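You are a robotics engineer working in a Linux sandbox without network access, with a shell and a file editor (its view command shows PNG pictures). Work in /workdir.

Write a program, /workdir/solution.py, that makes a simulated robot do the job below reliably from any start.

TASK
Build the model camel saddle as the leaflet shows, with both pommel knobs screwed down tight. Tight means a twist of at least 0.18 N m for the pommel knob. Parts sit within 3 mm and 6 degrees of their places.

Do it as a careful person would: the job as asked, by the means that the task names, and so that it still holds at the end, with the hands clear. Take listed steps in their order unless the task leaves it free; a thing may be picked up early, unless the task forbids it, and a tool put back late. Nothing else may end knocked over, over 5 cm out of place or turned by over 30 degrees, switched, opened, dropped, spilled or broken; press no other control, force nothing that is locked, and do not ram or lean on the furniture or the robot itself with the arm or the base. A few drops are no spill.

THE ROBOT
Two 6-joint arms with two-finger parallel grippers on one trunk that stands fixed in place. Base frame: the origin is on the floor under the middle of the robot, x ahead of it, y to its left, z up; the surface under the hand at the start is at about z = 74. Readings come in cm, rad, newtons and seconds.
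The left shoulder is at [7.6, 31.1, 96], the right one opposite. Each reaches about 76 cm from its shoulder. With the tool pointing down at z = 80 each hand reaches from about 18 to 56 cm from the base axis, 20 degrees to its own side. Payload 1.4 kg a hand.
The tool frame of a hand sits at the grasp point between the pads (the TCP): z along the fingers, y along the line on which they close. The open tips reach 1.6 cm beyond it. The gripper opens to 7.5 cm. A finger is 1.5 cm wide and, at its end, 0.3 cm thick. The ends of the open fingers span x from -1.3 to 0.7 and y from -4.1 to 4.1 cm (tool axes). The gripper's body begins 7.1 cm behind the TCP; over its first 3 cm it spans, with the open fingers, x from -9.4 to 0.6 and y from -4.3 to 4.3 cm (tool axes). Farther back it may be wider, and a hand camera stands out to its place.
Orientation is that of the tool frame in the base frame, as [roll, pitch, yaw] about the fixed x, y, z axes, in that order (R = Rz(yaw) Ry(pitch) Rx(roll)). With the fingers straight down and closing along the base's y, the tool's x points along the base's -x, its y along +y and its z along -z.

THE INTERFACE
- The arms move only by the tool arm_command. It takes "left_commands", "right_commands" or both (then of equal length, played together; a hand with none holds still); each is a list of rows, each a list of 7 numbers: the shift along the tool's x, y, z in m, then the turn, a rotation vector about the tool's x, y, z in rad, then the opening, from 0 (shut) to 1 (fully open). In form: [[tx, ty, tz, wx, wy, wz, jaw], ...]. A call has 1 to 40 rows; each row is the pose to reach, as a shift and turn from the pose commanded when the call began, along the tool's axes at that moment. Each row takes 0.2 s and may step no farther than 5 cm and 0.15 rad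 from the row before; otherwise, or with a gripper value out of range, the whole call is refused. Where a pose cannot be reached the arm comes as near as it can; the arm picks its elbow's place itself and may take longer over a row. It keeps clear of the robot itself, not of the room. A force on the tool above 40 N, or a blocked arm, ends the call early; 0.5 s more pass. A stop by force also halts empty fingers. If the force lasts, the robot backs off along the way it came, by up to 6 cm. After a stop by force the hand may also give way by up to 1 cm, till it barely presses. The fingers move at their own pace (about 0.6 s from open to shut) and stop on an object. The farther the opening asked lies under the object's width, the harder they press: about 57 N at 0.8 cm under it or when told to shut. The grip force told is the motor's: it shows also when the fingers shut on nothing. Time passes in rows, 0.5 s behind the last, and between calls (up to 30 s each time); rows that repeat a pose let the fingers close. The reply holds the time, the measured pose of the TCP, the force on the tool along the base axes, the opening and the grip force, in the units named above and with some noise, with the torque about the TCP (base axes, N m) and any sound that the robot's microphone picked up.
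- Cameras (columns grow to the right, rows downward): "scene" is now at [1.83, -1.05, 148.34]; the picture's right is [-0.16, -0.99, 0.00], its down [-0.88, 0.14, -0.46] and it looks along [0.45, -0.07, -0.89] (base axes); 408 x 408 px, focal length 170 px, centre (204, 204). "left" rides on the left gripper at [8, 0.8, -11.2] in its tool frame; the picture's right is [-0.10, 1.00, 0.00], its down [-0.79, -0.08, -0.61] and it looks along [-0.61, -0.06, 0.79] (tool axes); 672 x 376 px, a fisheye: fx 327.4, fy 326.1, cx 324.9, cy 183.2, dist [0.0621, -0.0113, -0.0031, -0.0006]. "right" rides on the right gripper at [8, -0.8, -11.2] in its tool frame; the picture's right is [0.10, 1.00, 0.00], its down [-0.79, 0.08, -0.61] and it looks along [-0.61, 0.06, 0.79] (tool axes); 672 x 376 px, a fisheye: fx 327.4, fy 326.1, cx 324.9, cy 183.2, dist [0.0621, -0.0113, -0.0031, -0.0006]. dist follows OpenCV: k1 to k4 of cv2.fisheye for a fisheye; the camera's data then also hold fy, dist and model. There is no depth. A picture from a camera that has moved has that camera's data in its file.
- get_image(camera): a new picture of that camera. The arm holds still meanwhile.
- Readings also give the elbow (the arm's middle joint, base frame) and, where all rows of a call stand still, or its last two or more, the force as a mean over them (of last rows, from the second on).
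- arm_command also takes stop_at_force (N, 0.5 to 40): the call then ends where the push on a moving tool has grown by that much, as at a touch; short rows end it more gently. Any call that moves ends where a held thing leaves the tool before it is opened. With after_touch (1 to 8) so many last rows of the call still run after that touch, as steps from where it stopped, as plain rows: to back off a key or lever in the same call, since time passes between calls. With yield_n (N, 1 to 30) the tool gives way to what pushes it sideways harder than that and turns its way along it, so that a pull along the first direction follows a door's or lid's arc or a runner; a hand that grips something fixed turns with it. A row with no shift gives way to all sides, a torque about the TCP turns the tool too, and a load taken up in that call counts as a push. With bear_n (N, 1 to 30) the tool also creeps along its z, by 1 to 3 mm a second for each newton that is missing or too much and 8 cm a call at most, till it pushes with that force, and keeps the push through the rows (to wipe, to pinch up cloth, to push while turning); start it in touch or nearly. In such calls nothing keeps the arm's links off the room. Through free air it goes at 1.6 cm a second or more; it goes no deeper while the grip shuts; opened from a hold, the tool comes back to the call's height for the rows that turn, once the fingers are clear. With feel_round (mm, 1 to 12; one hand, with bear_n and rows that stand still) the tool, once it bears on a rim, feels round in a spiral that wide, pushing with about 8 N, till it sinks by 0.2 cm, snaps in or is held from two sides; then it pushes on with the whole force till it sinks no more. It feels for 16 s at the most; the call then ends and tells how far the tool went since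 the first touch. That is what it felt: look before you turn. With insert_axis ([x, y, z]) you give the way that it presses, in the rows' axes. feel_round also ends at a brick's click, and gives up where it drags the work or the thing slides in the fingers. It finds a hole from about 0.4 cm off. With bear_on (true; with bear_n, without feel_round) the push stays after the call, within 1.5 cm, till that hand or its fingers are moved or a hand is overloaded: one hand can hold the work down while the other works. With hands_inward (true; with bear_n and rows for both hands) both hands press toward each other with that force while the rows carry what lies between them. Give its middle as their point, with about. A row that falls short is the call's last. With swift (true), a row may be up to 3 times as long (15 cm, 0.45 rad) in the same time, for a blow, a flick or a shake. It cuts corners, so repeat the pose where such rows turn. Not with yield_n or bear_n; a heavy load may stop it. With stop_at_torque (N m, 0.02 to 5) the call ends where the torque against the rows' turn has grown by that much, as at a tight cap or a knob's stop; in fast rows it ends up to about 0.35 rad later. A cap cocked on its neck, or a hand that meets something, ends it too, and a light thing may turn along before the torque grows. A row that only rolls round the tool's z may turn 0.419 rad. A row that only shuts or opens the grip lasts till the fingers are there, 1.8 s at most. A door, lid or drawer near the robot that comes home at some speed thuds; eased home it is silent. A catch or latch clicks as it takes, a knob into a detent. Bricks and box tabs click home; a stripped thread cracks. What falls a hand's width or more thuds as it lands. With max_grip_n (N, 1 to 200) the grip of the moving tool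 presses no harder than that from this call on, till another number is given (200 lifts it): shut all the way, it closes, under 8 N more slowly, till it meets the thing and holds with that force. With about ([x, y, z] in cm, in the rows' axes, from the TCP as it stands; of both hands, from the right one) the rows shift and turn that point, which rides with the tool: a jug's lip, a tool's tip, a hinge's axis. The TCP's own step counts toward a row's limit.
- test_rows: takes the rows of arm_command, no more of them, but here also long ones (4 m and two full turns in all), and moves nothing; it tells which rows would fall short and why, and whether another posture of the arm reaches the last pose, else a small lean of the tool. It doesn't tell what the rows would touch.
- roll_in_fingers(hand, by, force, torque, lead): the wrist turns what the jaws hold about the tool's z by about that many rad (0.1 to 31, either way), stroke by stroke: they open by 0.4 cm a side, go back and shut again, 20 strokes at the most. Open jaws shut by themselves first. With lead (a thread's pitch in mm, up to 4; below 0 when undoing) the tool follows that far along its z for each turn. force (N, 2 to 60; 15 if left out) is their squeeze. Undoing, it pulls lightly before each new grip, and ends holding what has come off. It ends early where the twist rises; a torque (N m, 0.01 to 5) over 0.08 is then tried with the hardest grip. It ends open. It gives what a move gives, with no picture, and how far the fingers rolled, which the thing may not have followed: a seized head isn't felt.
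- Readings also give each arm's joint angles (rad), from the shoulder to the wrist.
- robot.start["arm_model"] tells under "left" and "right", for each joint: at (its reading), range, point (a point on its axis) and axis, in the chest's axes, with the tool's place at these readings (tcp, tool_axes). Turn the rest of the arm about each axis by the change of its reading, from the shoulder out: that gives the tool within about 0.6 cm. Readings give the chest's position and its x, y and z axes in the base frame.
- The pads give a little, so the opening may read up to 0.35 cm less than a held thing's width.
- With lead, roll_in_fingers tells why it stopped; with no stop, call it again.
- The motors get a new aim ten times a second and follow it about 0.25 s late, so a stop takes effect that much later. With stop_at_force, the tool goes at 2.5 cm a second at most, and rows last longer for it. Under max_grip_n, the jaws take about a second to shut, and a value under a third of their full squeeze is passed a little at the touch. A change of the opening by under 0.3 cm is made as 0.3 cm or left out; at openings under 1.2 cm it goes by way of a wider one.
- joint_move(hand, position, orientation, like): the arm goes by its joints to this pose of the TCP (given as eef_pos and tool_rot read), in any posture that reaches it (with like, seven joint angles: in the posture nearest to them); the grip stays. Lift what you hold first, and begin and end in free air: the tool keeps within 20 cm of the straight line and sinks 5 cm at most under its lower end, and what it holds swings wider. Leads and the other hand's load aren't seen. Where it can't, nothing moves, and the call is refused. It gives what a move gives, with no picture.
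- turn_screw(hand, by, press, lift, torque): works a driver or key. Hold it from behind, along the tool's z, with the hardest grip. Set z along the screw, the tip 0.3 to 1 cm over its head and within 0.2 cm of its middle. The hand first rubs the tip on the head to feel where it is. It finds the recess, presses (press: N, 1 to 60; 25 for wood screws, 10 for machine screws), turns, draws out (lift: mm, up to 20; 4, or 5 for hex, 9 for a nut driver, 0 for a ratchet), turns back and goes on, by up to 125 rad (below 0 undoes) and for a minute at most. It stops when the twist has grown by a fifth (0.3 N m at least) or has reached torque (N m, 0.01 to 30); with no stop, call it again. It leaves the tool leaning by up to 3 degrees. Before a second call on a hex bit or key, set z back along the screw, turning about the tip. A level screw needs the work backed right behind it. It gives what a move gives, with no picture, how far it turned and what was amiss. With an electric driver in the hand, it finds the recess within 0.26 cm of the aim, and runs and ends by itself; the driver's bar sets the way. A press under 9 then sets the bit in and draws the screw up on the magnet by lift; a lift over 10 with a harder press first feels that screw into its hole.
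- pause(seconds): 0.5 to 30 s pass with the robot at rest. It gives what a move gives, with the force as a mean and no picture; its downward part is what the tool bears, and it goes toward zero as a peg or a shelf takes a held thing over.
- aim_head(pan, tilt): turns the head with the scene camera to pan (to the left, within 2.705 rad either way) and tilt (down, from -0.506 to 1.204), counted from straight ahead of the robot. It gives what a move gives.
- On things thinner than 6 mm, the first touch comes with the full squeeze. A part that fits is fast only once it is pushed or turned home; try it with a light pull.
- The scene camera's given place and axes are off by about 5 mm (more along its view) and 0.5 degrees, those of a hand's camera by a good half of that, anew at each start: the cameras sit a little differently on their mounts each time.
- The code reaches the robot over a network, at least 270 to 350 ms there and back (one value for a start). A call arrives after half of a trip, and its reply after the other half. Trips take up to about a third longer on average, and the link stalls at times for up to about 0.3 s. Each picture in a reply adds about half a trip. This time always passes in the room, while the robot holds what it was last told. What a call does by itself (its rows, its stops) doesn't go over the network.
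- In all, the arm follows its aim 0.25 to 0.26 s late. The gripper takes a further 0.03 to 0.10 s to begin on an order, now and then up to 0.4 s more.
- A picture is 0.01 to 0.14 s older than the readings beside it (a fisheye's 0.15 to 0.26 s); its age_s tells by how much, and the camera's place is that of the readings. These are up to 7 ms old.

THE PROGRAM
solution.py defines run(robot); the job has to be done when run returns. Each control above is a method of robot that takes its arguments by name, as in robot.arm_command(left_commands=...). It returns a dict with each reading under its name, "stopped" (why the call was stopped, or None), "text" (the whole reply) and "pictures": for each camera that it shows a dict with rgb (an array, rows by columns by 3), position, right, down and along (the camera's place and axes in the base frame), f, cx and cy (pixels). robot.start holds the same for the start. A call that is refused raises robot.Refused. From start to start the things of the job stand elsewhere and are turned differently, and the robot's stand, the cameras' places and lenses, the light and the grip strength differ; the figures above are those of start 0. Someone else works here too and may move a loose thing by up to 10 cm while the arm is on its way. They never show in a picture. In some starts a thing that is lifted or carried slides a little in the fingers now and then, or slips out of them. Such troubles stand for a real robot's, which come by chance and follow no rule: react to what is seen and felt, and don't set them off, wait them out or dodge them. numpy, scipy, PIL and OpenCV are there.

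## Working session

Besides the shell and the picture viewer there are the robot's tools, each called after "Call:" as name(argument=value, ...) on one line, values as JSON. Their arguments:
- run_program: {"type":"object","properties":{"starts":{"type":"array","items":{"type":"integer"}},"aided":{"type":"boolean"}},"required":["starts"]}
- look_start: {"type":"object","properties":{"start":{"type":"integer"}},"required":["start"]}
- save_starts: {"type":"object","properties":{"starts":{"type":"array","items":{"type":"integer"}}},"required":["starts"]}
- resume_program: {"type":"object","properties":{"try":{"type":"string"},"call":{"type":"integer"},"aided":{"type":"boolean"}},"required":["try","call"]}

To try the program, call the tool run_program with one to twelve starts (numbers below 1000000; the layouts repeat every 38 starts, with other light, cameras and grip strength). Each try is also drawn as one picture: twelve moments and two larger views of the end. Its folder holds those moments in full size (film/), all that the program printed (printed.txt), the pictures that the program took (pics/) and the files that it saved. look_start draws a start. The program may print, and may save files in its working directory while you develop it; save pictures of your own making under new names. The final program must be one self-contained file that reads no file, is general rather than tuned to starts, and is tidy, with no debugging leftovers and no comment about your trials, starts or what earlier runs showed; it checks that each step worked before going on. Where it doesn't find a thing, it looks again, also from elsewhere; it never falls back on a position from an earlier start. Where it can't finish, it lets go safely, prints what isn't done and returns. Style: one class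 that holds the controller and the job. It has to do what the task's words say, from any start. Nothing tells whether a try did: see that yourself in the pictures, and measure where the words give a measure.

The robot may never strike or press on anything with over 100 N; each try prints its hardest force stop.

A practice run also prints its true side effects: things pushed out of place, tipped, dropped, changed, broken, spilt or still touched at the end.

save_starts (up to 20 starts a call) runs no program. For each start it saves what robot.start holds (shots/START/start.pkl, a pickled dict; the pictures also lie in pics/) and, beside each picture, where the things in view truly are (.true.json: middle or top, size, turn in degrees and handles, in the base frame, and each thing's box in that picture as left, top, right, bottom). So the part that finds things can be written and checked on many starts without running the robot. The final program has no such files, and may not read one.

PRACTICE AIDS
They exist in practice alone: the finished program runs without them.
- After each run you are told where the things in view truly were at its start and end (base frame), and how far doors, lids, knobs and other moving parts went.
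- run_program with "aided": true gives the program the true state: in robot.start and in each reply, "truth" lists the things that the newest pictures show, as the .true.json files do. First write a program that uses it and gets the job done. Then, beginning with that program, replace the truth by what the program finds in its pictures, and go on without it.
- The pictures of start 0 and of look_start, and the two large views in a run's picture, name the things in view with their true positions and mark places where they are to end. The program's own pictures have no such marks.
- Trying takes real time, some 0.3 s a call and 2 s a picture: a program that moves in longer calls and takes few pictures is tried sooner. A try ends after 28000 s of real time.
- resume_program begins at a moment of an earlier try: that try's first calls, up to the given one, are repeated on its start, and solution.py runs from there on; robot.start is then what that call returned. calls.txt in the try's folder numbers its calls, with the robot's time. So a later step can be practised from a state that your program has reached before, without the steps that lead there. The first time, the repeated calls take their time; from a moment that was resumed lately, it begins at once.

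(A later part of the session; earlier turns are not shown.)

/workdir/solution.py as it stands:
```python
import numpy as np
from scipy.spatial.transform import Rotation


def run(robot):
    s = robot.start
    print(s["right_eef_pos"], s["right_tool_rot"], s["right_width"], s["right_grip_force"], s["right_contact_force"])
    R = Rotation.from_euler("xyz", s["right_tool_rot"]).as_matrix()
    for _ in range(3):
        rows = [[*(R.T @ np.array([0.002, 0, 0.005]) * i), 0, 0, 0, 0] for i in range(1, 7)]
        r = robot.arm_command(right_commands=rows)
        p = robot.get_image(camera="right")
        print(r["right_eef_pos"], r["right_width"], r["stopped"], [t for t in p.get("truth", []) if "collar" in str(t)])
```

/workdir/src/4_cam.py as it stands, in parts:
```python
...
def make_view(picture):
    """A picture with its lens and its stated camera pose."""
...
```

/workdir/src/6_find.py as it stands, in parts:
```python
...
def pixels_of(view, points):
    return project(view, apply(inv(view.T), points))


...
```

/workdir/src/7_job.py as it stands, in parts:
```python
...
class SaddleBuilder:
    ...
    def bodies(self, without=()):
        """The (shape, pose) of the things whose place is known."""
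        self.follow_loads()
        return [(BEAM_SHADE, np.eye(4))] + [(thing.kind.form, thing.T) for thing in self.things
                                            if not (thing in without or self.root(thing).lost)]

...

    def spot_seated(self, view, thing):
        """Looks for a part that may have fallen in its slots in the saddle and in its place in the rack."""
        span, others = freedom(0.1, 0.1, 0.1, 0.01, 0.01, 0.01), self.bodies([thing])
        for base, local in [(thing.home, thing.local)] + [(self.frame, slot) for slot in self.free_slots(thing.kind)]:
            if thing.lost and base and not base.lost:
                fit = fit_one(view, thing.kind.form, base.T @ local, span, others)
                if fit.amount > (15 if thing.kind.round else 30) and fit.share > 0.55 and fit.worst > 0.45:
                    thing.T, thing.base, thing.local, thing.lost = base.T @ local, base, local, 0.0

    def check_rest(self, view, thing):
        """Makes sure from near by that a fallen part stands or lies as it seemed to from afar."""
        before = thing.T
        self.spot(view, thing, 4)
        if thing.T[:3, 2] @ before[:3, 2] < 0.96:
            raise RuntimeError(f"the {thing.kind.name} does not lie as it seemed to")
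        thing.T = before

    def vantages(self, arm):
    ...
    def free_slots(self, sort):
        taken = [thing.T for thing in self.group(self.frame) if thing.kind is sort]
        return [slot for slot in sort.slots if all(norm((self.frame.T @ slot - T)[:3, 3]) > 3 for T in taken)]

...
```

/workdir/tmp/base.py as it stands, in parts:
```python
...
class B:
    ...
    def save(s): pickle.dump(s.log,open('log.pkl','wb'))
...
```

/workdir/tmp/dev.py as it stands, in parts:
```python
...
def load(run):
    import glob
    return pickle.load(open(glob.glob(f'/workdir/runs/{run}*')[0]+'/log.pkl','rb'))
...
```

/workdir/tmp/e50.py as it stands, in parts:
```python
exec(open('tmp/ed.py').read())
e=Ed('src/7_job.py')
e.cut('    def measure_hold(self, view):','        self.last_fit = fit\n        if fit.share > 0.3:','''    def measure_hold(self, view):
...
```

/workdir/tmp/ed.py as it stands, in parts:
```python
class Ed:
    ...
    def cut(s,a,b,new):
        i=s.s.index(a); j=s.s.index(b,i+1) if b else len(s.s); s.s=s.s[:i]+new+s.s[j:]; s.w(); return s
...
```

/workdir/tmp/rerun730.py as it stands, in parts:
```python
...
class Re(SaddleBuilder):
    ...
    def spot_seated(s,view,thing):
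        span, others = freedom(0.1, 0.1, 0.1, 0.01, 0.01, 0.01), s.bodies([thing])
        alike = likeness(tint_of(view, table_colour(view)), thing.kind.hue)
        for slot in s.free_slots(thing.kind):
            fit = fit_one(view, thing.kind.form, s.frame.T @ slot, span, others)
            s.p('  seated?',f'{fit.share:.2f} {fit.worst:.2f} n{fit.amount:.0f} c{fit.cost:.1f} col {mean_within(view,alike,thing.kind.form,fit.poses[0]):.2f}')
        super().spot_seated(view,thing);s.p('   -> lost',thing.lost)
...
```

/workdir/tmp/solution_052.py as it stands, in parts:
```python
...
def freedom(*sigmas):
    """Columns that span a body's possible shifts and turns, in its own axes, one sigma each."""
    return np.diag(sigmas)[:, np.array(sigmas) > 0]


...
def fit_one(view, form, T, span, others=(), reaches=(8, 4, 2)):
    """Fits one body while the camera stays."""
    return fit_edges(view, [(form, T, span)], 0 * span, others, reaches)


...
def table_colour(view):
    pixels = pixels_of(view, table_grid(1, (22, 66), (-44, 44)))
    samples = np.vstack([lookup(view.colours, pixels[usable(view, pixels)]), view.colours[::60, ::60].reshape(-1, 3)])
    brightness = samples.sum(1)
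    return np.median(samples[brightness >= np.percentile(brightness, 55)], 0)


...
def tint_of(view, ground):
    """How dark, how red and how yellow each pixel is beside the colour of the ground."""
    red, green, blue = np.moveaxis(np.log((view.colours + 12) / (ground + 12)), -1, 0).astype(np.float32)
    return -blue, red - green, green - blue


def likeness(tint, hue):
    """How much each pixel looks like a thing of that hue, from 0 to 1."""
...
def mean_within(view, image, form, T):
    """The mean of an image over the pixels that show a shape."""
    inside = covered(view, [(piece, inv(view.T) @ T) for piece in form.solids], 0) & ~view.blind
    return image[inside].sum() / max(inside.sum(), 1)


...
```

```bash
cd /workdir && python3 - <<'E'
exec(open('tmp/ed.py').read())
Ed('src/7_job.py').cut('    def spot_seated(self, view, thing):','    def check_rest(self, view, thing):','''    def spot_seated(self, view, thing):
        """Looks for a part that may have fallen in its slots in the saddle and in its place in the rack.

        A bare post has much the outline of a collar, so a round part has to show its colour too.
        """
        sort, others = thing.kind, self.bodies([thing])
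        span = freedom(0.1, 0.1, 0.1, 0.01, 0.01, 0.01)
        alike = likeness(tint_of(view, table_colour(view)), sort.hue)
        for base, local in [(thing.home, thing.local)] + [(self.frame, slot) for slot in self.free_slots(sort)]:
            if thing.lost and base and not base.lost:
                fit = fit_one(view, sort.form, base.T @ local, span, others)
                if sort.round and fit.share + mean_within(view, alike, sort.form, fit.poses[0]) < 1.05:
                    continue
                if fit.amount > (15 if sort.round else 30) and fit.share > 0.55 and fit.worst > 0.45:
                    thing.T, thing.base, thing.local, thing.lost = base.T @ local, base, local, 0.0

''')
E
python3 tmp/build.py; diff solution.py tmp/solution_052.py; awk 'length>120' solution.py; grep -c "^class " solution.py; python3 -c "import solution"; timeout 200 python3 tmp/rerun730.py 052_start730 417 421 2>&1 | tail -8 | cut -c1-160
```

```text
1274,1281c1274,1276
<         """Looks for a part that may have fallen in its slots in the saddle and in its place in the rack.
< 
<         A bare post has much the outline of a collar, so a round part has to show its colour too.
<         """
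<         sort, others = thing.kind, self.bodies([thing])
<         span = freedom(0.1, 0.1, 0.1, 0.01, 0.01, 0.01)
<         alike = likeness(tint_of(view, table_colour(view)), sort.hue)
<         for base, local in [(thing.home, thing.local)] + [(self.frame, slot) for slot in self.free_slots(sort)]:
---
>         """Looks for a part that may have fallen in its slots in the saddle and in its place in the rack."""
>         span, others = freedom(0.1, 0.1, 0.1, 0.01, 0.01, 0.01), self.bodies([thing])
>         for base, local in [(thing.home, thing.local)] + [(self.frame, slot) for slot in self.free_slots(thing.kind)]:
1283,1286c1278,1279
<                 fit = fit_one(view, sort.form, base.T @ local, span, others)
<                 if sort.round and fit.share + mean_within(view, alike, sort.form, fit.poses[0]) < 1.05:
<                     continue
<                 if fit.amount > (15 if sort.round else 30) and fit.share > 0.55 and fit.worst > 0.45:
---
>                 fit = fit_one(view, thing.kind.form, base.T @ local, span, others)
>                 if fit.amount > (15 if thing.kind.round else 30) and fit.share > 0.55 and fit.worst > 0.45:
1
[417]   seated? 0.33 0.23 n11 c0.1 col 0.31
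[417]    -> lost inf
[417]   spot collar inf [23.27 13.26 74.  ]
[421] off [-11.22   1.15  -0.42] 0.6
[421]   match r cam [-0.   0.1 -0.   0.1 -0.1 -0.1] frame:0.77/0.73n583d0.1 icerack:0.85/0.84n127d0.1 knob:0.92/0.91n28d0.0 knob:0.89/0.87n25d0.0
[421]   seated? 0.56 0.47 n17 c0.1 col 0.24
[421]    -> lost inf
[421]   spot collar inf [23.27 13.26 74.  ]
```

```bash
cd /workdir && cp solution.py tmp/solution_056.py && rm -rf tmp/src_056 && cp -r src tmp/src_056
```

```text
(no output)
```

Call:
run_program(starts=[733,734,735,736,737,738,739,740,741,742,743,744])

```text
start 733: the program ran to its end; ended at 1930 s after 966 calls; force stops 0; side effects: none; picture: runs/056_start733/film.png
truly, at the start (base frame, cm): saddle frame middle [34.2, 17.3, 75.2], turned -165.0 degrees; saddle arch middle [47.4, 39.7, 83.3], turned -87.0 degrees; side lattice middle [41.7, -14.4, 78.7], turned -90.0 degrees; pommel collar middle [28.2, 31.4, 75.5], turned 44.0 degrees; saddle arch middle [47.7, 33.3, 83.3], turned -87.0 degrees; side lattice middle [47.7, -14.4, 78.7], turned -90.0 degrees; pommel collar middle [54.9, 18.7, 75.5], turned 170.0 degrees; saddle seat middle [34.0, -35.6, 75.3], turned -114.0 degrees; pommel knob middle [31.9, -9.3, 75.5], turned -172.0 degrees; pommel knob middle [45.9, 1.9, 75.5], turned -98.0 degrees; arch rack middle [47.5, 36.5, 75.3], turned -87.0 degrees; lattice rack middle [44.7, -14.4, 75.3], turned -90.0 degrees
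truly, at the end (base frame, cm): saddle frame middle [31.6, 8.9, 75.2], turned 73.0 degrees; saddle arch middle [29.0, 0.5, 83.2], turned 73.0 degrees; side lattice middle [25.8, 10.6, 78.6], turned -106.0 degrees; pommel collar middle [34.0, 17.3, 88.9], turned -60.0 degrees; saddle arch middle [34.1, 17.3, 83.2], turned 73.0 degrees; side lattice middle [37.3, 7.1, 78.6], turned -106.0 degrees; pommel collar middle [29.1, 0.5, 88.9], turned 155.0 degrees; saddle seat middle [31.6, 8.9, 87.5], turned -107.0 degrees; pommel knob middle [29.0, 0.5, 91.9], turned -103.0 degrees; pommel knob middle [34.1, 17.3, 91.9], turned 84.0 degrees; arch rack middle [47.5, 36.5, 75.3], turned -87.0 degrees
trouble: the arm was stopped: stopped in row 7 (left hand): the held thing left the tool; the commanded pose is now the measured one
trouble: the collar is not where it was
The saddle is built and both knobs are tight.

start 734: the program ran to its end; ended at 1999 s after 957 calls; force stops 0; side effects: none; picture: runs/056_start734/film.png
truly, at the start (base frame, cm): saddle frame middle [42.8, 18.1, 75.2], turned -178.0 degrees; saddle arch middle [49.7, 43.0, 83.3], turned -97.0 degrees; side lattice middle [38.5, -18.9, 78.7], turned -94.0 degrees; pommel collar middle [23.7, 20.3, 75.5], turned 2.0 degrees; saddle arch middle [49.0, 36.6, 83.3], turned -97.0 degrees; side lattice middle [44.5, -19.4, 78.7], turned -94.0 degrees; pommel collar middle [24.2, 27.2, 75.5], turned 151.0 degrees; saddle seat middle [48.0, 1.3, 75.3], turned -7.0 degrees; pommel knob middle [54.1, -15.4, 75.5], turned -95.0 degrees; pommel knob middle [64.6, -22.7, 75.5], turned -157.0 degrees; lattice rack middle [41.5, -19.1, 75.3], turned -94.0 degrees; arch rack middle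 [49.4, 39.8, 75.3], turned -97.0 degrees
truly, at the end (base frame, cm): saddle frame middle [29.0, 3.3, 75.2], turned 88.0 degrees; saddle arch middle [28.8, -5.5, 83.2], turned 88.0 degrees; side lattice middle [23.0, 3.5, 78.6], turned -92.0 degrees; pommel collar middle [29.2, 12.1, 88.9], turned -154.0 degrees; saddle arch middle [29.2, 12.1, 83.2], turned -92.0 degrees; side lattice middle [35.0, 3.0, 78.6], turned -91.0 degrees; pommel collar middle [28.7, -5.6, 88.9], turned 149.0 degrees; saddle seat middle [29.0, 3.3, 87.5], turned 89.0 degrees; pommel knob middle [28.8, -5.5, 91.9], turned 136.0 degrees; pommel knob middle [29.2, 12.1, 91.9], turned 37.0 degrees; arch rack middle [49.4, 39.8, 75.3], turned -97.0 degrees
The saddle is built and both knobs are tight.

start 735: the program ran to its end; ended at 1837 s after 869 calls; force stops 0; side effects: none; picture: runs/056_start735/film.png
truly, at the start (base frame, cm): saddle frame middle [36.5, -0.5, 75.2], turned -44.0 degrees; saddle arch middle [29.4, 37.7, 83.3], turned -43.0 degrees; side lattice middle [67.5, -6.0, 78.7], turned -26.0 degrees; pommel collar middle [41.4, 27.5, 75.5], turned 174.0 degrees; saddle arch middle [34.1, 33.3, 83.3], turned -43.0 degrees; side lattice middle [70.1, -0.6, 78.7], turned -26.0 degrees; pommel collar middle [38.8, 21.7, 75.5], turned -32.0 degrees; saddle seat middle [60.0, -14.4, 75.3], turned -44.0 degrees; pommel knob middle [42.4, -18.0, 75.5], turned 111.0 degrees; pommel knob middle [50.2, 15.3, 75.5], turned -165.0 degrees; arch rack middle [31.8, 35.5, 75.3], turned -43.0 degrees; lattice rack middle [68.8, -3.3, 75.3], turned -26.0 degrees; leaflet middle [61.6, 39.5, 87.3], turned -49.0 degrees
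truly, at the end (base frame, cm): saddle frame middle [33.4, 5.9, 75.2], turned -90.0 degrees; saddle arch middle [33.5, -2.8, 83.2], turned -90.0 degrees; side lattice middle [39.5, 5.8, 78.6], turned -90.0 degrees; pommel collar middle [33.4, -2.9, 88.9], turned 78.0 degrees; saddle arch middle [33.4, 14.7, 83.2], turned -90.0 degrees; side lattice middle [27.4, 5.9, 78.6], turned -91.0 degrees; pommel collar middle [33.4, 14.7, 88.9], turned -122.0 degrees; saddle seat middle [33.4, 5.9, 87.5], turned 90.0 degrees; pommel knob middle [33.5, -2.8, 91.9], turned -134.0 degrees; pommel knob middle [33.4, 14.7, 91.9], turned -6.0 degrees; clay pot middle [34.6, 72.8, 78.6], turned -45.0 degrees; arch rack middle [31.8, 35.5, 75.3], turned -43.0 degrees
The saddle is built and both knobs are tight.

start 736: the program ran to its end; ended at 2097 s after 1079 calls; force stops 0; side effects: none; picture: runs/056_start736/film.png
truly, at the start (base frame, cm): saddle frame middle [41.3, 14.8, 75.2], turned -106.0 degrees; saddle arch middle [35.5, 41.8, 83.3], turned -81.0 degrees; side lattice middle [33.7, -12.0, 78.7], turned -103.0 degrees; pommel collar middle [48.5, 38.2, 75.5], turned 128.0 degrees; saddle arch middle [36.5, 35.5, 83.3], turned -81.0 degrees; side lattice middle [39.5, -13.3, 78.7], turned -103.0 degrees; pommel collar middle [24.9, 21.4, 75.5], turned -16.0 degrees; saddle seat middle [21.1, 2.5, 75.3], turned -86.0 degrees; pommel knob middle [39.1, -29.7, 75.5], turned 85.0 degrees; pommel knob middle [65.9, -15.1, 75.5], turned -20.0 degrees; arch rack middle [36.0, 38.7, 75.3], turned -81.0 degrees; lattice rack middle [36.6, -12.7, 75.3], turned -103.0 degrees; leaflet middle [67.7, 22.6, 87.3], turned -92.0 degrees
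truly, at the end (base frame, cm): saddle frame middle [40.6, 14.8, 75.2], turned -110.0 degrees; saddle arch middle [43.6, 23.0, 83.2], turned -110.0 degrees; side lattice middle [46.2, 12.7, 78.6], turned -110.0 degrees; pommel collar middle [43.6, 23.1, 88.9], turned 19.0 degrees; saddle arch middle [37.5, 6.6, 83.2], turned -110.0 degrees; side lattice middle [35.0, 16.8, 78.6], turned -110.0 degrees; pommel collar middle [37.5, 6.6, 88.9], turned 121.0 degrees; saddle seat middle [40.6, 14.8, 87.5], turned -110.0 degrees; pommel knob middle [37.5, 6.6, 91.9], turned -79.0 degrees; pommel knob middle [43.6, 23.0, 91.9], turned -161.0 degrees; arch rack middle [36.0, 38.7, 75.3], turned -81.0 degrees
The saddle is built and both knobs are tight.

start 737: the program ran to its end; ended at 1949 s after 909 calls; force stops 0; side effects: none; picture: runs/056_start737/film.png
truly, at the start (base frame, cm): saddle frame middle [35.0, 9.4, 75.2], turned 8.0 degrees; saddle arch middle [37.0, 33.1, 83.3], turned -71.0 degrees; side lattice middle [43.1, -16.1, 78.7], turned -97.0 degrees; pommel collar middle [53.3, 23.4, 75.5], turned -122.0 degrees; saddle arch middle [39.1, 27.1, 83.3], turned -71.0 degrees; side lattice middle [49.0, -16.9, 78.7], turned -97.0 degrees; pommel collar middle [20.7, 26.5, 75.5], turned -32.0 degrees; saddle seat middle [35.5, -21.2, 75.3], turned -88.0 degrees; pommel knob middle [29.5, -38.6, 75.5], turned 16.0 degrees; pommel knob middle [22.7, -3.7, 75.5], turned 176.0 degrees; arch rack middle [38.1, 30.1, 75.3], turned -71.0 degrees; lattice rack middle [46.0, -16.5, 75.3], turned -97.0 degrees; leaflet middle [70.6, 4.9, 87.3], turned -90.0 degrees
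truly, at the end (base frame, cm): saddle frame middle [34.2, 5.5, 75.2], turned -107.0 degrees; saddle arch middle [31.7, -2.9, 83.2], turned -107.0 degrees; side lattice middle [28.5, 7.2, 78.6], turned -107.0 degrees; pommel collar middle [36.7, 13.9, 88.9], turned -160.0 degrees; saddle arch middle [36.7, 13.9, 83.2], turned -107.0 degrees; side lattice middle [40.0, 3.7, 78.6], turned -107.0 degrees; saddle seat middle [34.2, 5.5, 87.5], turned -106.0 degrees; pommel knob middle [36.7, 13.9, 91.9], turned 111.0 degrees; pommel knob middle [31.7, -2.9, 91.9], turned -105.0 degrees; arch rack middle [38.1, 30.1, 75.3], turned -71.0 degrees
The saddle is built and both knobs are tight.

start 738: the program ran to its end; ended at 1786 s after 907 calls; force stops 0; side effects: none; picture: runs/056_start738/film.png
truly, at the start (base frame, cm): saddle frame middle [40.1, 10.2, 75.2], turned -10.0 degrees; saddle arch middle [44.9, 41.4, 83.3], turned -75.0 degrees; side lattice middle [47.1, -17.3, 78.7], turned -87.0 degrees; pommel collar middle [31.9, 45.3, 75.5], turned -70.0 degrees; saddle arch middle [46.6, 35.3, 83.3], turned -75.0 degrees; side lattice middle [53.1, -17.0, 78.7], turned -87.0 degrees; pommel collar middle [51.1, 25.4, 75.5], turned -160.0 degrees; saddle seat middle [33.3, -24.1, 75.3], turned 127.0 degrees; pommel knob middle [56.2, -31.2, 75.5], turned 27.0 degrees; pommel knob middle [40.8, -3.3, 75.5], turned -166.0 degrees; lattice rack middle [50.1, -17.1, 75.3], turned -87.0 degrees; arch rack middle [45.8, 38.3, 75.3], turned -75.0 degrees; leaflet middle [69.4, 4.1, 87.3], turned -97.0 degrees
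truly, at the end (base frame, cm): saddle frame middle [34.0, 8.5, 75.2], turned -122.0 degrees; saddle arch middle [38.7, 15.9, 83.2], turned -122.0 degrees; side lattice middle [28.9, 11.7, 78.6], turned -122.0 degrees; pommel collar middle [29.3, 1.1, 88.9], turned 116.0 degrees; saddle arch middle [29.3, 1.1, 83.2], turned -122.0 degrees; side lattice middle [39.1, 5.2, 78.6], turned -122.0 degrees; pommel collar middle [38.7, 15.9, 88.9], turned 80.0 degrees; saddle seat middle [34.0, 8.5, 87.5], turned -122.0 degrees; pommel knob middle [29.3, 1.1, 91.9], turned 83.0 degrees; pommel knob middle [38.7, 15.9, 91.9], turned -114.0 degrees; arch rack middle [45.8, 38.3, 75.3], turned -75.0 degrees
trouble: the seat is not where it was
The saddle is built and both knobs are tight.

start 739: the program ran to its end; ended at 2020 s after 958 calls; force stops 0; side effects: none; picture: runs/056_start739/film.png
truly, at the start (base frame, cm): saddle frame middle [38.9, 14.1, 75.2], turned 27.0 degrees; saddle arch middle [45.0, 43.2, 83.3], turned -96.0 degrees; side lattice middle [48.0, -9.5, 78.7], turned -90.0 degrees; pommel collar middle [30.8, 43.1, 75.5], turned 110.0 degrees; saddle arch middle [44.3, 36.9, 83.3], turned -96.0 degrees; side lattice middle [54.0, -9.5, 78.7], turned -90.0 degrees; pommel collar middle [22.1, 45.3, 75.5], turned 69.0 degrees; saddle seat middle [29.3, -16.2, 75.3], turned -102.0 degrees; pommel knob middle [39.7, -7.4, 75.5], turned 160.0 degrees; pommel knob middle [59.8, -10.6, 75.5], turned 153.0 degrees; arch rack middle [44.6, 40.1, 75.3], turned -96.0 degrees; lattice rack middle [51.0, -9.5, 75.3], turned -90.0 degrees; leaflet middle [73.7, 20.4, 87.3], turned -93.0 degrees
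truly, at the end (base frame, cm): saddle frame middle [31.2, 14.8, 75.2], turned -91.0 degrees; saddle arch middle [31.4, 23.6, 83.2], turned 89.0 degrees; side lattice middle [25.3, 14.9, 78.6], turned -91.0 degrees; pommel collar middle [31.1, 6.0, 88.9], turned -1.0 degrees; saddle arch middle [31.1, 6.0, 83.2], turned 89.0 degrees; side lattice middle [37.3, 14.7, 78.6], turned -91.0 degrees; pommel collar middle [31.4, 23.6, 88.9], turned -66.0 degrees; saddle seat middle [31.3, 14.8, 87.5], turned -91.0 degrees; pommel knob middle [31.1, 6.0, 91.9], turned 167.0 degrees; pommel knob middle [31.4, 23.6, 91.9], turned -73.0 degrees; arch rack middle [44.7, 40.1, 75.3], turned -97.0 degrees
The saddle is built and both knobs are tight.

start 740: the program ran to its end; ended at 1943 s after 936 calls; force stops 0; side effects: none; picture: runs/056_start740/film.png
truly, at the start (base frame, cm): saddle frame middle [52.8, 10.2, 75.2], turned -86.0 degrees; saddle arch middle [51.3, 41.1, 83.3], turned -67.0 degrees; side lattice middle [50.2, -14.0, 78.7], turned -95.0 degrees; pommel collar middle [38.4, 13.5, 75.5], turned -71.0 degrees; saddle arch middle [53.8, 35.2, 83.3], turned -67.0 degrees; side lattice middle [56.2, -14.5, 78.7], turned -95.0 degrees; pommel collar middle [28.0, 20.9, 75.5], turned -19.0 degrees; saddle seat middle [34.4, -17.9, 75.3], turned -117.0 degrees; pommel knob middle [67.8, 3.0, 75.5], turned 45.0 degrees; pommel knob middle [55.4, -26.7, 75.5], turned 177.0 degrees; arch rack middle [52.6, 38.1, 75.3], turned -67.0 degrees; lattice rack middle [53.2, -14.2, 75.3], turned -95.0 degrees
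truly, at the end (base frame, cm): saddle frame middle [33.4, -6.4, 75.2], turned -91.0 degrees; saddle arch middle [33.5, 2.4, 83.2], turned -91.0 degrees; side lattice middle [27.4, -6.3, 78.6], turned -91.0 degrees; pommel collar middle [33.5, 2.4, 88.9], turned 19.0 degrees; saddle arch middle [33.4, -15.1, 83.2], turned -91.0 degrees; side lattice middle [39.4, -6.5, 78.6], turned -90.0 degrees; pommel collar middle [33.4, -15.2, 88.9], turned -41.0 degrees; saddle seat middle [33.5, -6.3, 87.5], turned -91.0 degrees; pommel knob middle [33.5, 2.4, 91.9], turned 94.0 degrees; pommel knob middle [33.4, -15.1, 91.9], turned 32.0 degrees
The saddle is built and both knobs are tight.

start 741: the program ran to its end; ended at 2033 s after 1011 calls; force stops 0; side effects: none; picture: runs/056_start741/film.png
truly, at the start (base frame, cm): saddle frame middle [42.0, 5.7, 75.2], turned -97.0 degrees; saddle arch middle [37.7, 35.5, 83.3], turned -87.0 degrees; side lattice middle [44.8, -22.8, 78.7], turned -61.0 degrees; pommel collar middle [19.7, 6.4, 75.5], turned 169.0 degrees; saddle arch middle [38.0, 29.1, 83.3], turned -87.0 degrees; side lattice middle [50.0, -19.9, 78.7], turned -61.0 degrees; pommel collar middle [22.5, 32.0, 75.5], turned 53.0 degrees; saddle seat middle [30.3, -20.4, 75.3], turned -113.0 degrees; pommel knob middle [42.1, -41.6, 75.5], turned 22.0 degrees; pommel knob middle [60.3, -36.7, 75.5], turned -142.0 degrees; arch rack middle [37.9, 32.3, 75.3], turned -87.0 degrees; leaflet middle [68.5, 11.3, 87.3], turned -83.0 degrees; lattice rack middle [47.4, -21.4, 75.3], turned -61.0 degrees
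truly, at the end (base frame, cm): saddle frame middle [30.9, 8.5, 75.2], turned -90.0 degrees; saddle arch middle [30.9, 17.3, 83.2], turned 89.0 degrees; side lattice middle [24.9, 8.5, 78.6], turned 90.0 degrees; pommel collar middle [30.9, 17.3, 88.9], turned 75.0 degrees; saddle arch middle [30.9, -0.2, 83.2], turned -91.0 degrees; side lattice middle [36.9, 8.5, 78.6], turned 90.0 degrees; saddle seat middle [30.9, 8.6, 87.5], turned -90.0 degrees; pommel knob middle [30.9, -0.2, 91.9], turned -166.0 degrees; pommel knob middle [30.9, 17.3, 91.9], turned 134.0 degrees; arch rack middle [37.9, 32.3, 75.3], turned -87.0 degrees
The saddle is built and both knobs are tight.

start 742: the program ran to its end; ended at 2050 s after 997 calls; force stops 0; side effects: none; picture: runs/056_start742/film.png
truly, at the start (base frame, cm): saddle frame middle [44.2, 11.9, 75.2], turned -90.0 degrees; saddle arch middle [49.8, 41.7, 83.3], turned -63.0 degrees; side lattice middle [47.9, -14.9, 78.7], turned -85.0 degrees; pommel collar middle [38.4, 27.6, 75.5], turned 115.0 degrees; saddle arch middle [52.6, 35.9, 83.3], turned -63.0 degrees; side lattice middle [53.9, -14.4, 78.7], turned -85.0 degrees; pommel collar middle [28.3, 10.4, 75.5], turned 50.0 degrees; saddle seat middle [27.9, -9.5, 75.3], turned -98.0 degrees; pommel knob middle [56.2, -31.2, 75.5], turned 159.0 degrees; pommel knob middle [58.0, -2.8, 75.5], turned 39.0 degrees; arch rack middle [51.2, 38.8, 75.3], turned -63.0 degrees; lattice rack middle [50.9, -14.7, 75.3], turned -85.0 degrees
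truly, at the end (base frame, cm): saddle frame middle [31.0, -6.0, 75.2], turned -77.0 degrees; saddle arch middle [29.0, 2.5, 83.2], turned -78.0 degrees; side lattice middle [25.1, -7.3, 78.6], turned -77.0 degrees; pommel collar middle [29.0, 2.6, 88.9], turned 39.0 degrees; saddle arch middle [33.0, -14.7, 83.2], turned -77.0 degrees; side lattice middle [36.8, -4.7, 78.6], turned 103.0 degrees; pommel collar middle [33.0, -14.7, 88.9], turned 109.0 degrees; saddle seat middle [31.0, -6.1, 87.5], turned -77.0 degrees; pommel knob middle [33.0, -14.7, 91.9], turned -158.0 degrees; pommel knob middle [29.0, 2.5, 91.9], turned 178.0 degrees
The saddle is built and both knobs are tight.

start 743: the program ran to its end; ended at 1905 s after 930 calls; force stops 0; side effects: none; picture: runs/056_start743/film.png
truly, at the start (base frame, cm): saddle frame middle [42.1, 20.3, 75.2], turned 155.0 degrees; saddle arch middle [37.1, 50.8, 83.3], turned -82.0 degrees; side lattice middle [48.7, -5.5, 78.7], turned -99.0 degrees; pommel collar middle [22.0, 27.6, 75.5], turned 42.0 degrees; saddle arch middle [38.0, 44.5, 83.3], turned -82.0 degrees; side lattice middle [54.6, -6.5, 78.7], turned -99.0 degrees; pommel collar middle [22.1, 9.4, 75.5], turned 80.0 degrees; saddle seat middle [36.4, -9.7, 75.3], turned -98.0 degrees; pommel knob middle [46.6, -20.3, 75.5], turned -126.0 degrees; pommel knob middle [55.8, -27.7, 75.5], turned -174.0 degrees; arch rack middle [37.6, 47.7, 75.3], turned -82.0 degrees; leaflet middle [69.0, 25.5, 87.3], turned -88.0 degrees
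truly, at the end (base frame, cm): saddle frame middle [36.8, 21.4, 75.2], turned -135.0 degrees; saddle arch middle [43.1, 27.6, 83.2], turned -135.0 degrees; side lattice middle [41.0, 17.1, 78.6], turned -135.0 degrees; pommel collar middle [30.6, 15.2, 88.9], turned 37.0 degrees; saddle arch middle [30.5, 15.2, 83.1], turned -136.0 degrees; side lattice middle [32.6, 25.7, 78.6], turned -135.0 degrees; saddle seat middle [36.8, 21.4, 87.5], turned 45.0 degrees; pommel knob middle [43.1, 27.6, 91.9], turned 43.0 degrees; pommel knob middle [30.5, 15.2, 91.9], turned -132.0 degrees; arch rack middle [37.6, 47.7, 75.3], turned -82.0 degrees
The saddle is built and both knobs are tight.

start 744: the program ran to its end; ended at 2005 s after 975 calls; force stops 0; side effects: none; picture: runs/056_start744/film.png
truly, at the start (base frame, cm): saddle frame middle [42.8, 5.2, 75.2], turned 175.0 degrees; saddle arch middle [34.8, 30.9, 83.3], turned -58.0 degrees; side lattice middle [54.6, -13.1, 78.7], turned -92.0 degrees; pommel collar middle [54.7, 22.7, 75.5], turned 11.0 degrees; saddle arch middle [38.2, 25.4, 83.3], turned -58.0 degrees; side lattice middle [60.6, -13.3, 78.7], turned -92.0 degrees; pommel collar middle [41.2, 46.7, 75.5], turned -20.0 degrees; saddle seat middle [40.3, -19.2, 75.3], turned 42.0 degrees; pommel knob middle [25.4, -20.3, 75.5], turned 36.0 degrees; pommel knob middle [65.0, -36.7, 75.5], turned 7.0 degrees; arch rack middle [36.5, 28.1, 75.3], turned -58.0 degrees; lattice rack middle [57.6, -13.2, 75.3], turned -92.0 degrees
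truly, at the end (base frame, cm): saddle frame middle [29.4, 0.1, 75.2], turned 90.0 degrees; saddle arch middle [29.4, -8.7, 83.2], turned -90.0 degrees; side lattice middle [35.5, 0.0, 78.6], turned 90.0 degrees; pommel collar middle [29.4, -8.7, 88.9], turned -77.0 degrees; saddle arch middle [29.4, 8.8, 83.2], turned -90.0 degrees; side lattice middle [23.5, 0.1, 78.6], turned 90.0 degrees; pommel collar middle [29.4, 8.8, 88.9], turned -135.0 degrees; saddle seat middle [29.4, 0.1, 87.5], turned 90.0 degrees; pommel knob middle [29.4, 8.8, 91.9], turned 37.0 degrees; pommel knob middle [29.4, -8.7, 91.9], turned 151.0 degrees; arch rack middle [36.5, 28.1, 75.3], turned -58.0 degrees
trouble: the fingers do not get down round the side lattice
trouble: the knob is not where it was
The saddle is built and both knobs are tight.
```

```bash
cd /workdir && python3 - <<'E'
import glob,json,numpy as np
from PIL import Image,ImageDraw
import solution as S
cases={737:[(31.7,-2.9),(36.7,13.9)],741:[(30.9,-0.2),(30.9,17.3)],743:[(43.1,27.6),(30.5,15.2)]}
W=Image.new('RGB',(4*330,3*330))
for r,(n,posts) in enumerate(cases.items()):
    F=sorted((int(f.split('/')[-1].split('_')[0]),f) for f in glob.glob(f'runs/056_start{n}/pics/*.png') if 'scene' not in f)
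    for c,p in enumerate(posts):
        got=[]
        for k,f in F[::-1]:
            v=S.make_view({**json.load(open(f[:-3]+'json')),'rgb':np.array(Image.open(f).convert('RGB'))})
            P=np.array([[*p,88.9]]);d=v.T[:3,3]-P[0];u=S.pixels_of(v,P)[0]
            if np.linalg.norm(d)<34 and d[2]/np.linalg.norm(d)<0.93 and 25<u[0]<647 and 20<u[1]<300 and (not got or got[-1]-k>60):
                im=Image.open(f).convert('RGB').crop((int(u[0]-75),int(u[1]-75),int(u[0]+75),int(u[1]+75))).resize((330,330),Image.BICUBIC).rotate(180)
                im=Image.fromarray((255*(np.array(im)/255.)**.65).astype(np.uint8))
                ImageDraw.Draw(im).text((4,4),f'{n} pic {k} post {p}',fill=(255,0,0))
                W.paste(im,((2*c+len(got))*330,r*330));got.append(k)
                if len(got)==2:break
W.save('tmp/verify056.png')
E
```

```text
(no output)
```

View /workdir/tmp/verify056.png

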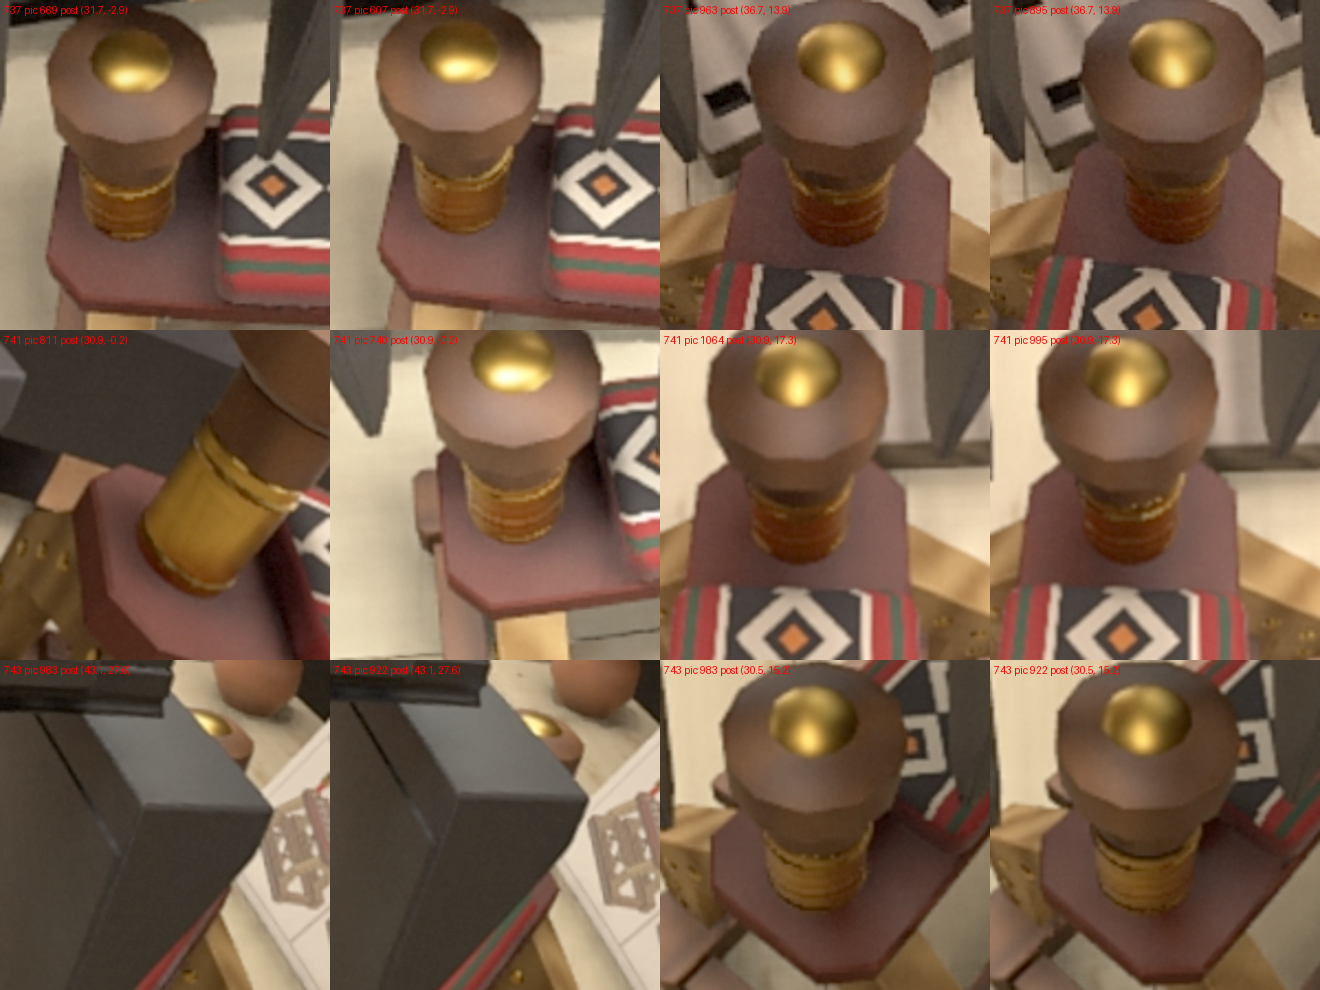

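```bash
cd /workdir && python3 - <<'E'
import glob,json,numpy as np
from PIL import Image,ImageDraw
import solution as S
W=Image.new('RGB',(3*330,330));p=(43.1,27.6);got=[]
F=sorted((int(f.split('/')[-1].split('_')[0]),f) for f in glob.glob('runs/056_start743/pics/*.png') if 'scene' not in f)
for k,f in F[::-1]:
    v=S.make_view({**json.load(open(f[:-3]+'json')),'rgb':np.array(Image.open(f).convert('RGB'))})
    P=np.array([[*p,88.9]]);d=v.T[:3,3]-P[0];u=S.pixels_of(v,P)[0]
    if np.linalg.norm(d)<20 and 250<u[0]<420 and 20<u[1]<300 and (not got or got[-1]-k>90):
        im=Image.open(f).convert('RGB').crop((int(u[0]-75),int(u[1]-75),int(u[0]+75),int(u[1]+75))).resize((330,330),Image.BICUBIC).rotate(180)
        im=Image.fromarray((255*(np.array(im)/255.)**.65).astype(np.uint8))
        ImageDraw.Draw(im).text((4,4),f'743 pic {k} post {p}',fill=(255,0,0))
        W.paste(im,(len(got)*330,0));got.append(k)
        if len(got)==3:break
W.save('tmp/verify056b.png')
E
cmp solution.py runs/056_start744/solution.py && echo same; wc -l solution.py; grep -c "^class " solution.py; awk 'length>120' solution.py | wc -l; grep -nE "open\(|pickle|truth|\.save|imwrite|TODO|debug|trial" solution.py; grep -n "print(" solution.py; grep -nE "^(import|from) " solution.py; grep -n "last_fit" solution.py
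```

```text
same
2161 solution.py
1
0
2134:            print("trouble:", trouble)
2157:        print("not done: " + undone if undone else "The saddle is built and both knobs are tight.")
5:from contextlib import contextmanager
6:from itertools import chain, islice, product
7:from types import SimpleNamespace as Record
9:import cv2
10:import numpy as np
11:from scipy.spatial import ConvexHull
12:from scipy.spatial.transform import Rotation
```

View /workdir/tmp/verify056b.png

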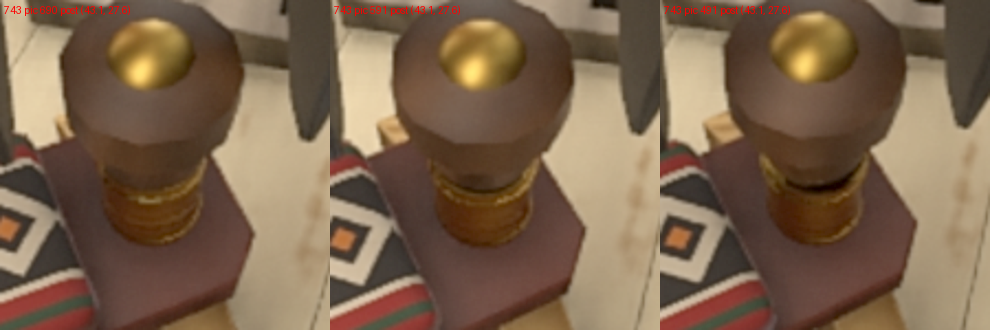

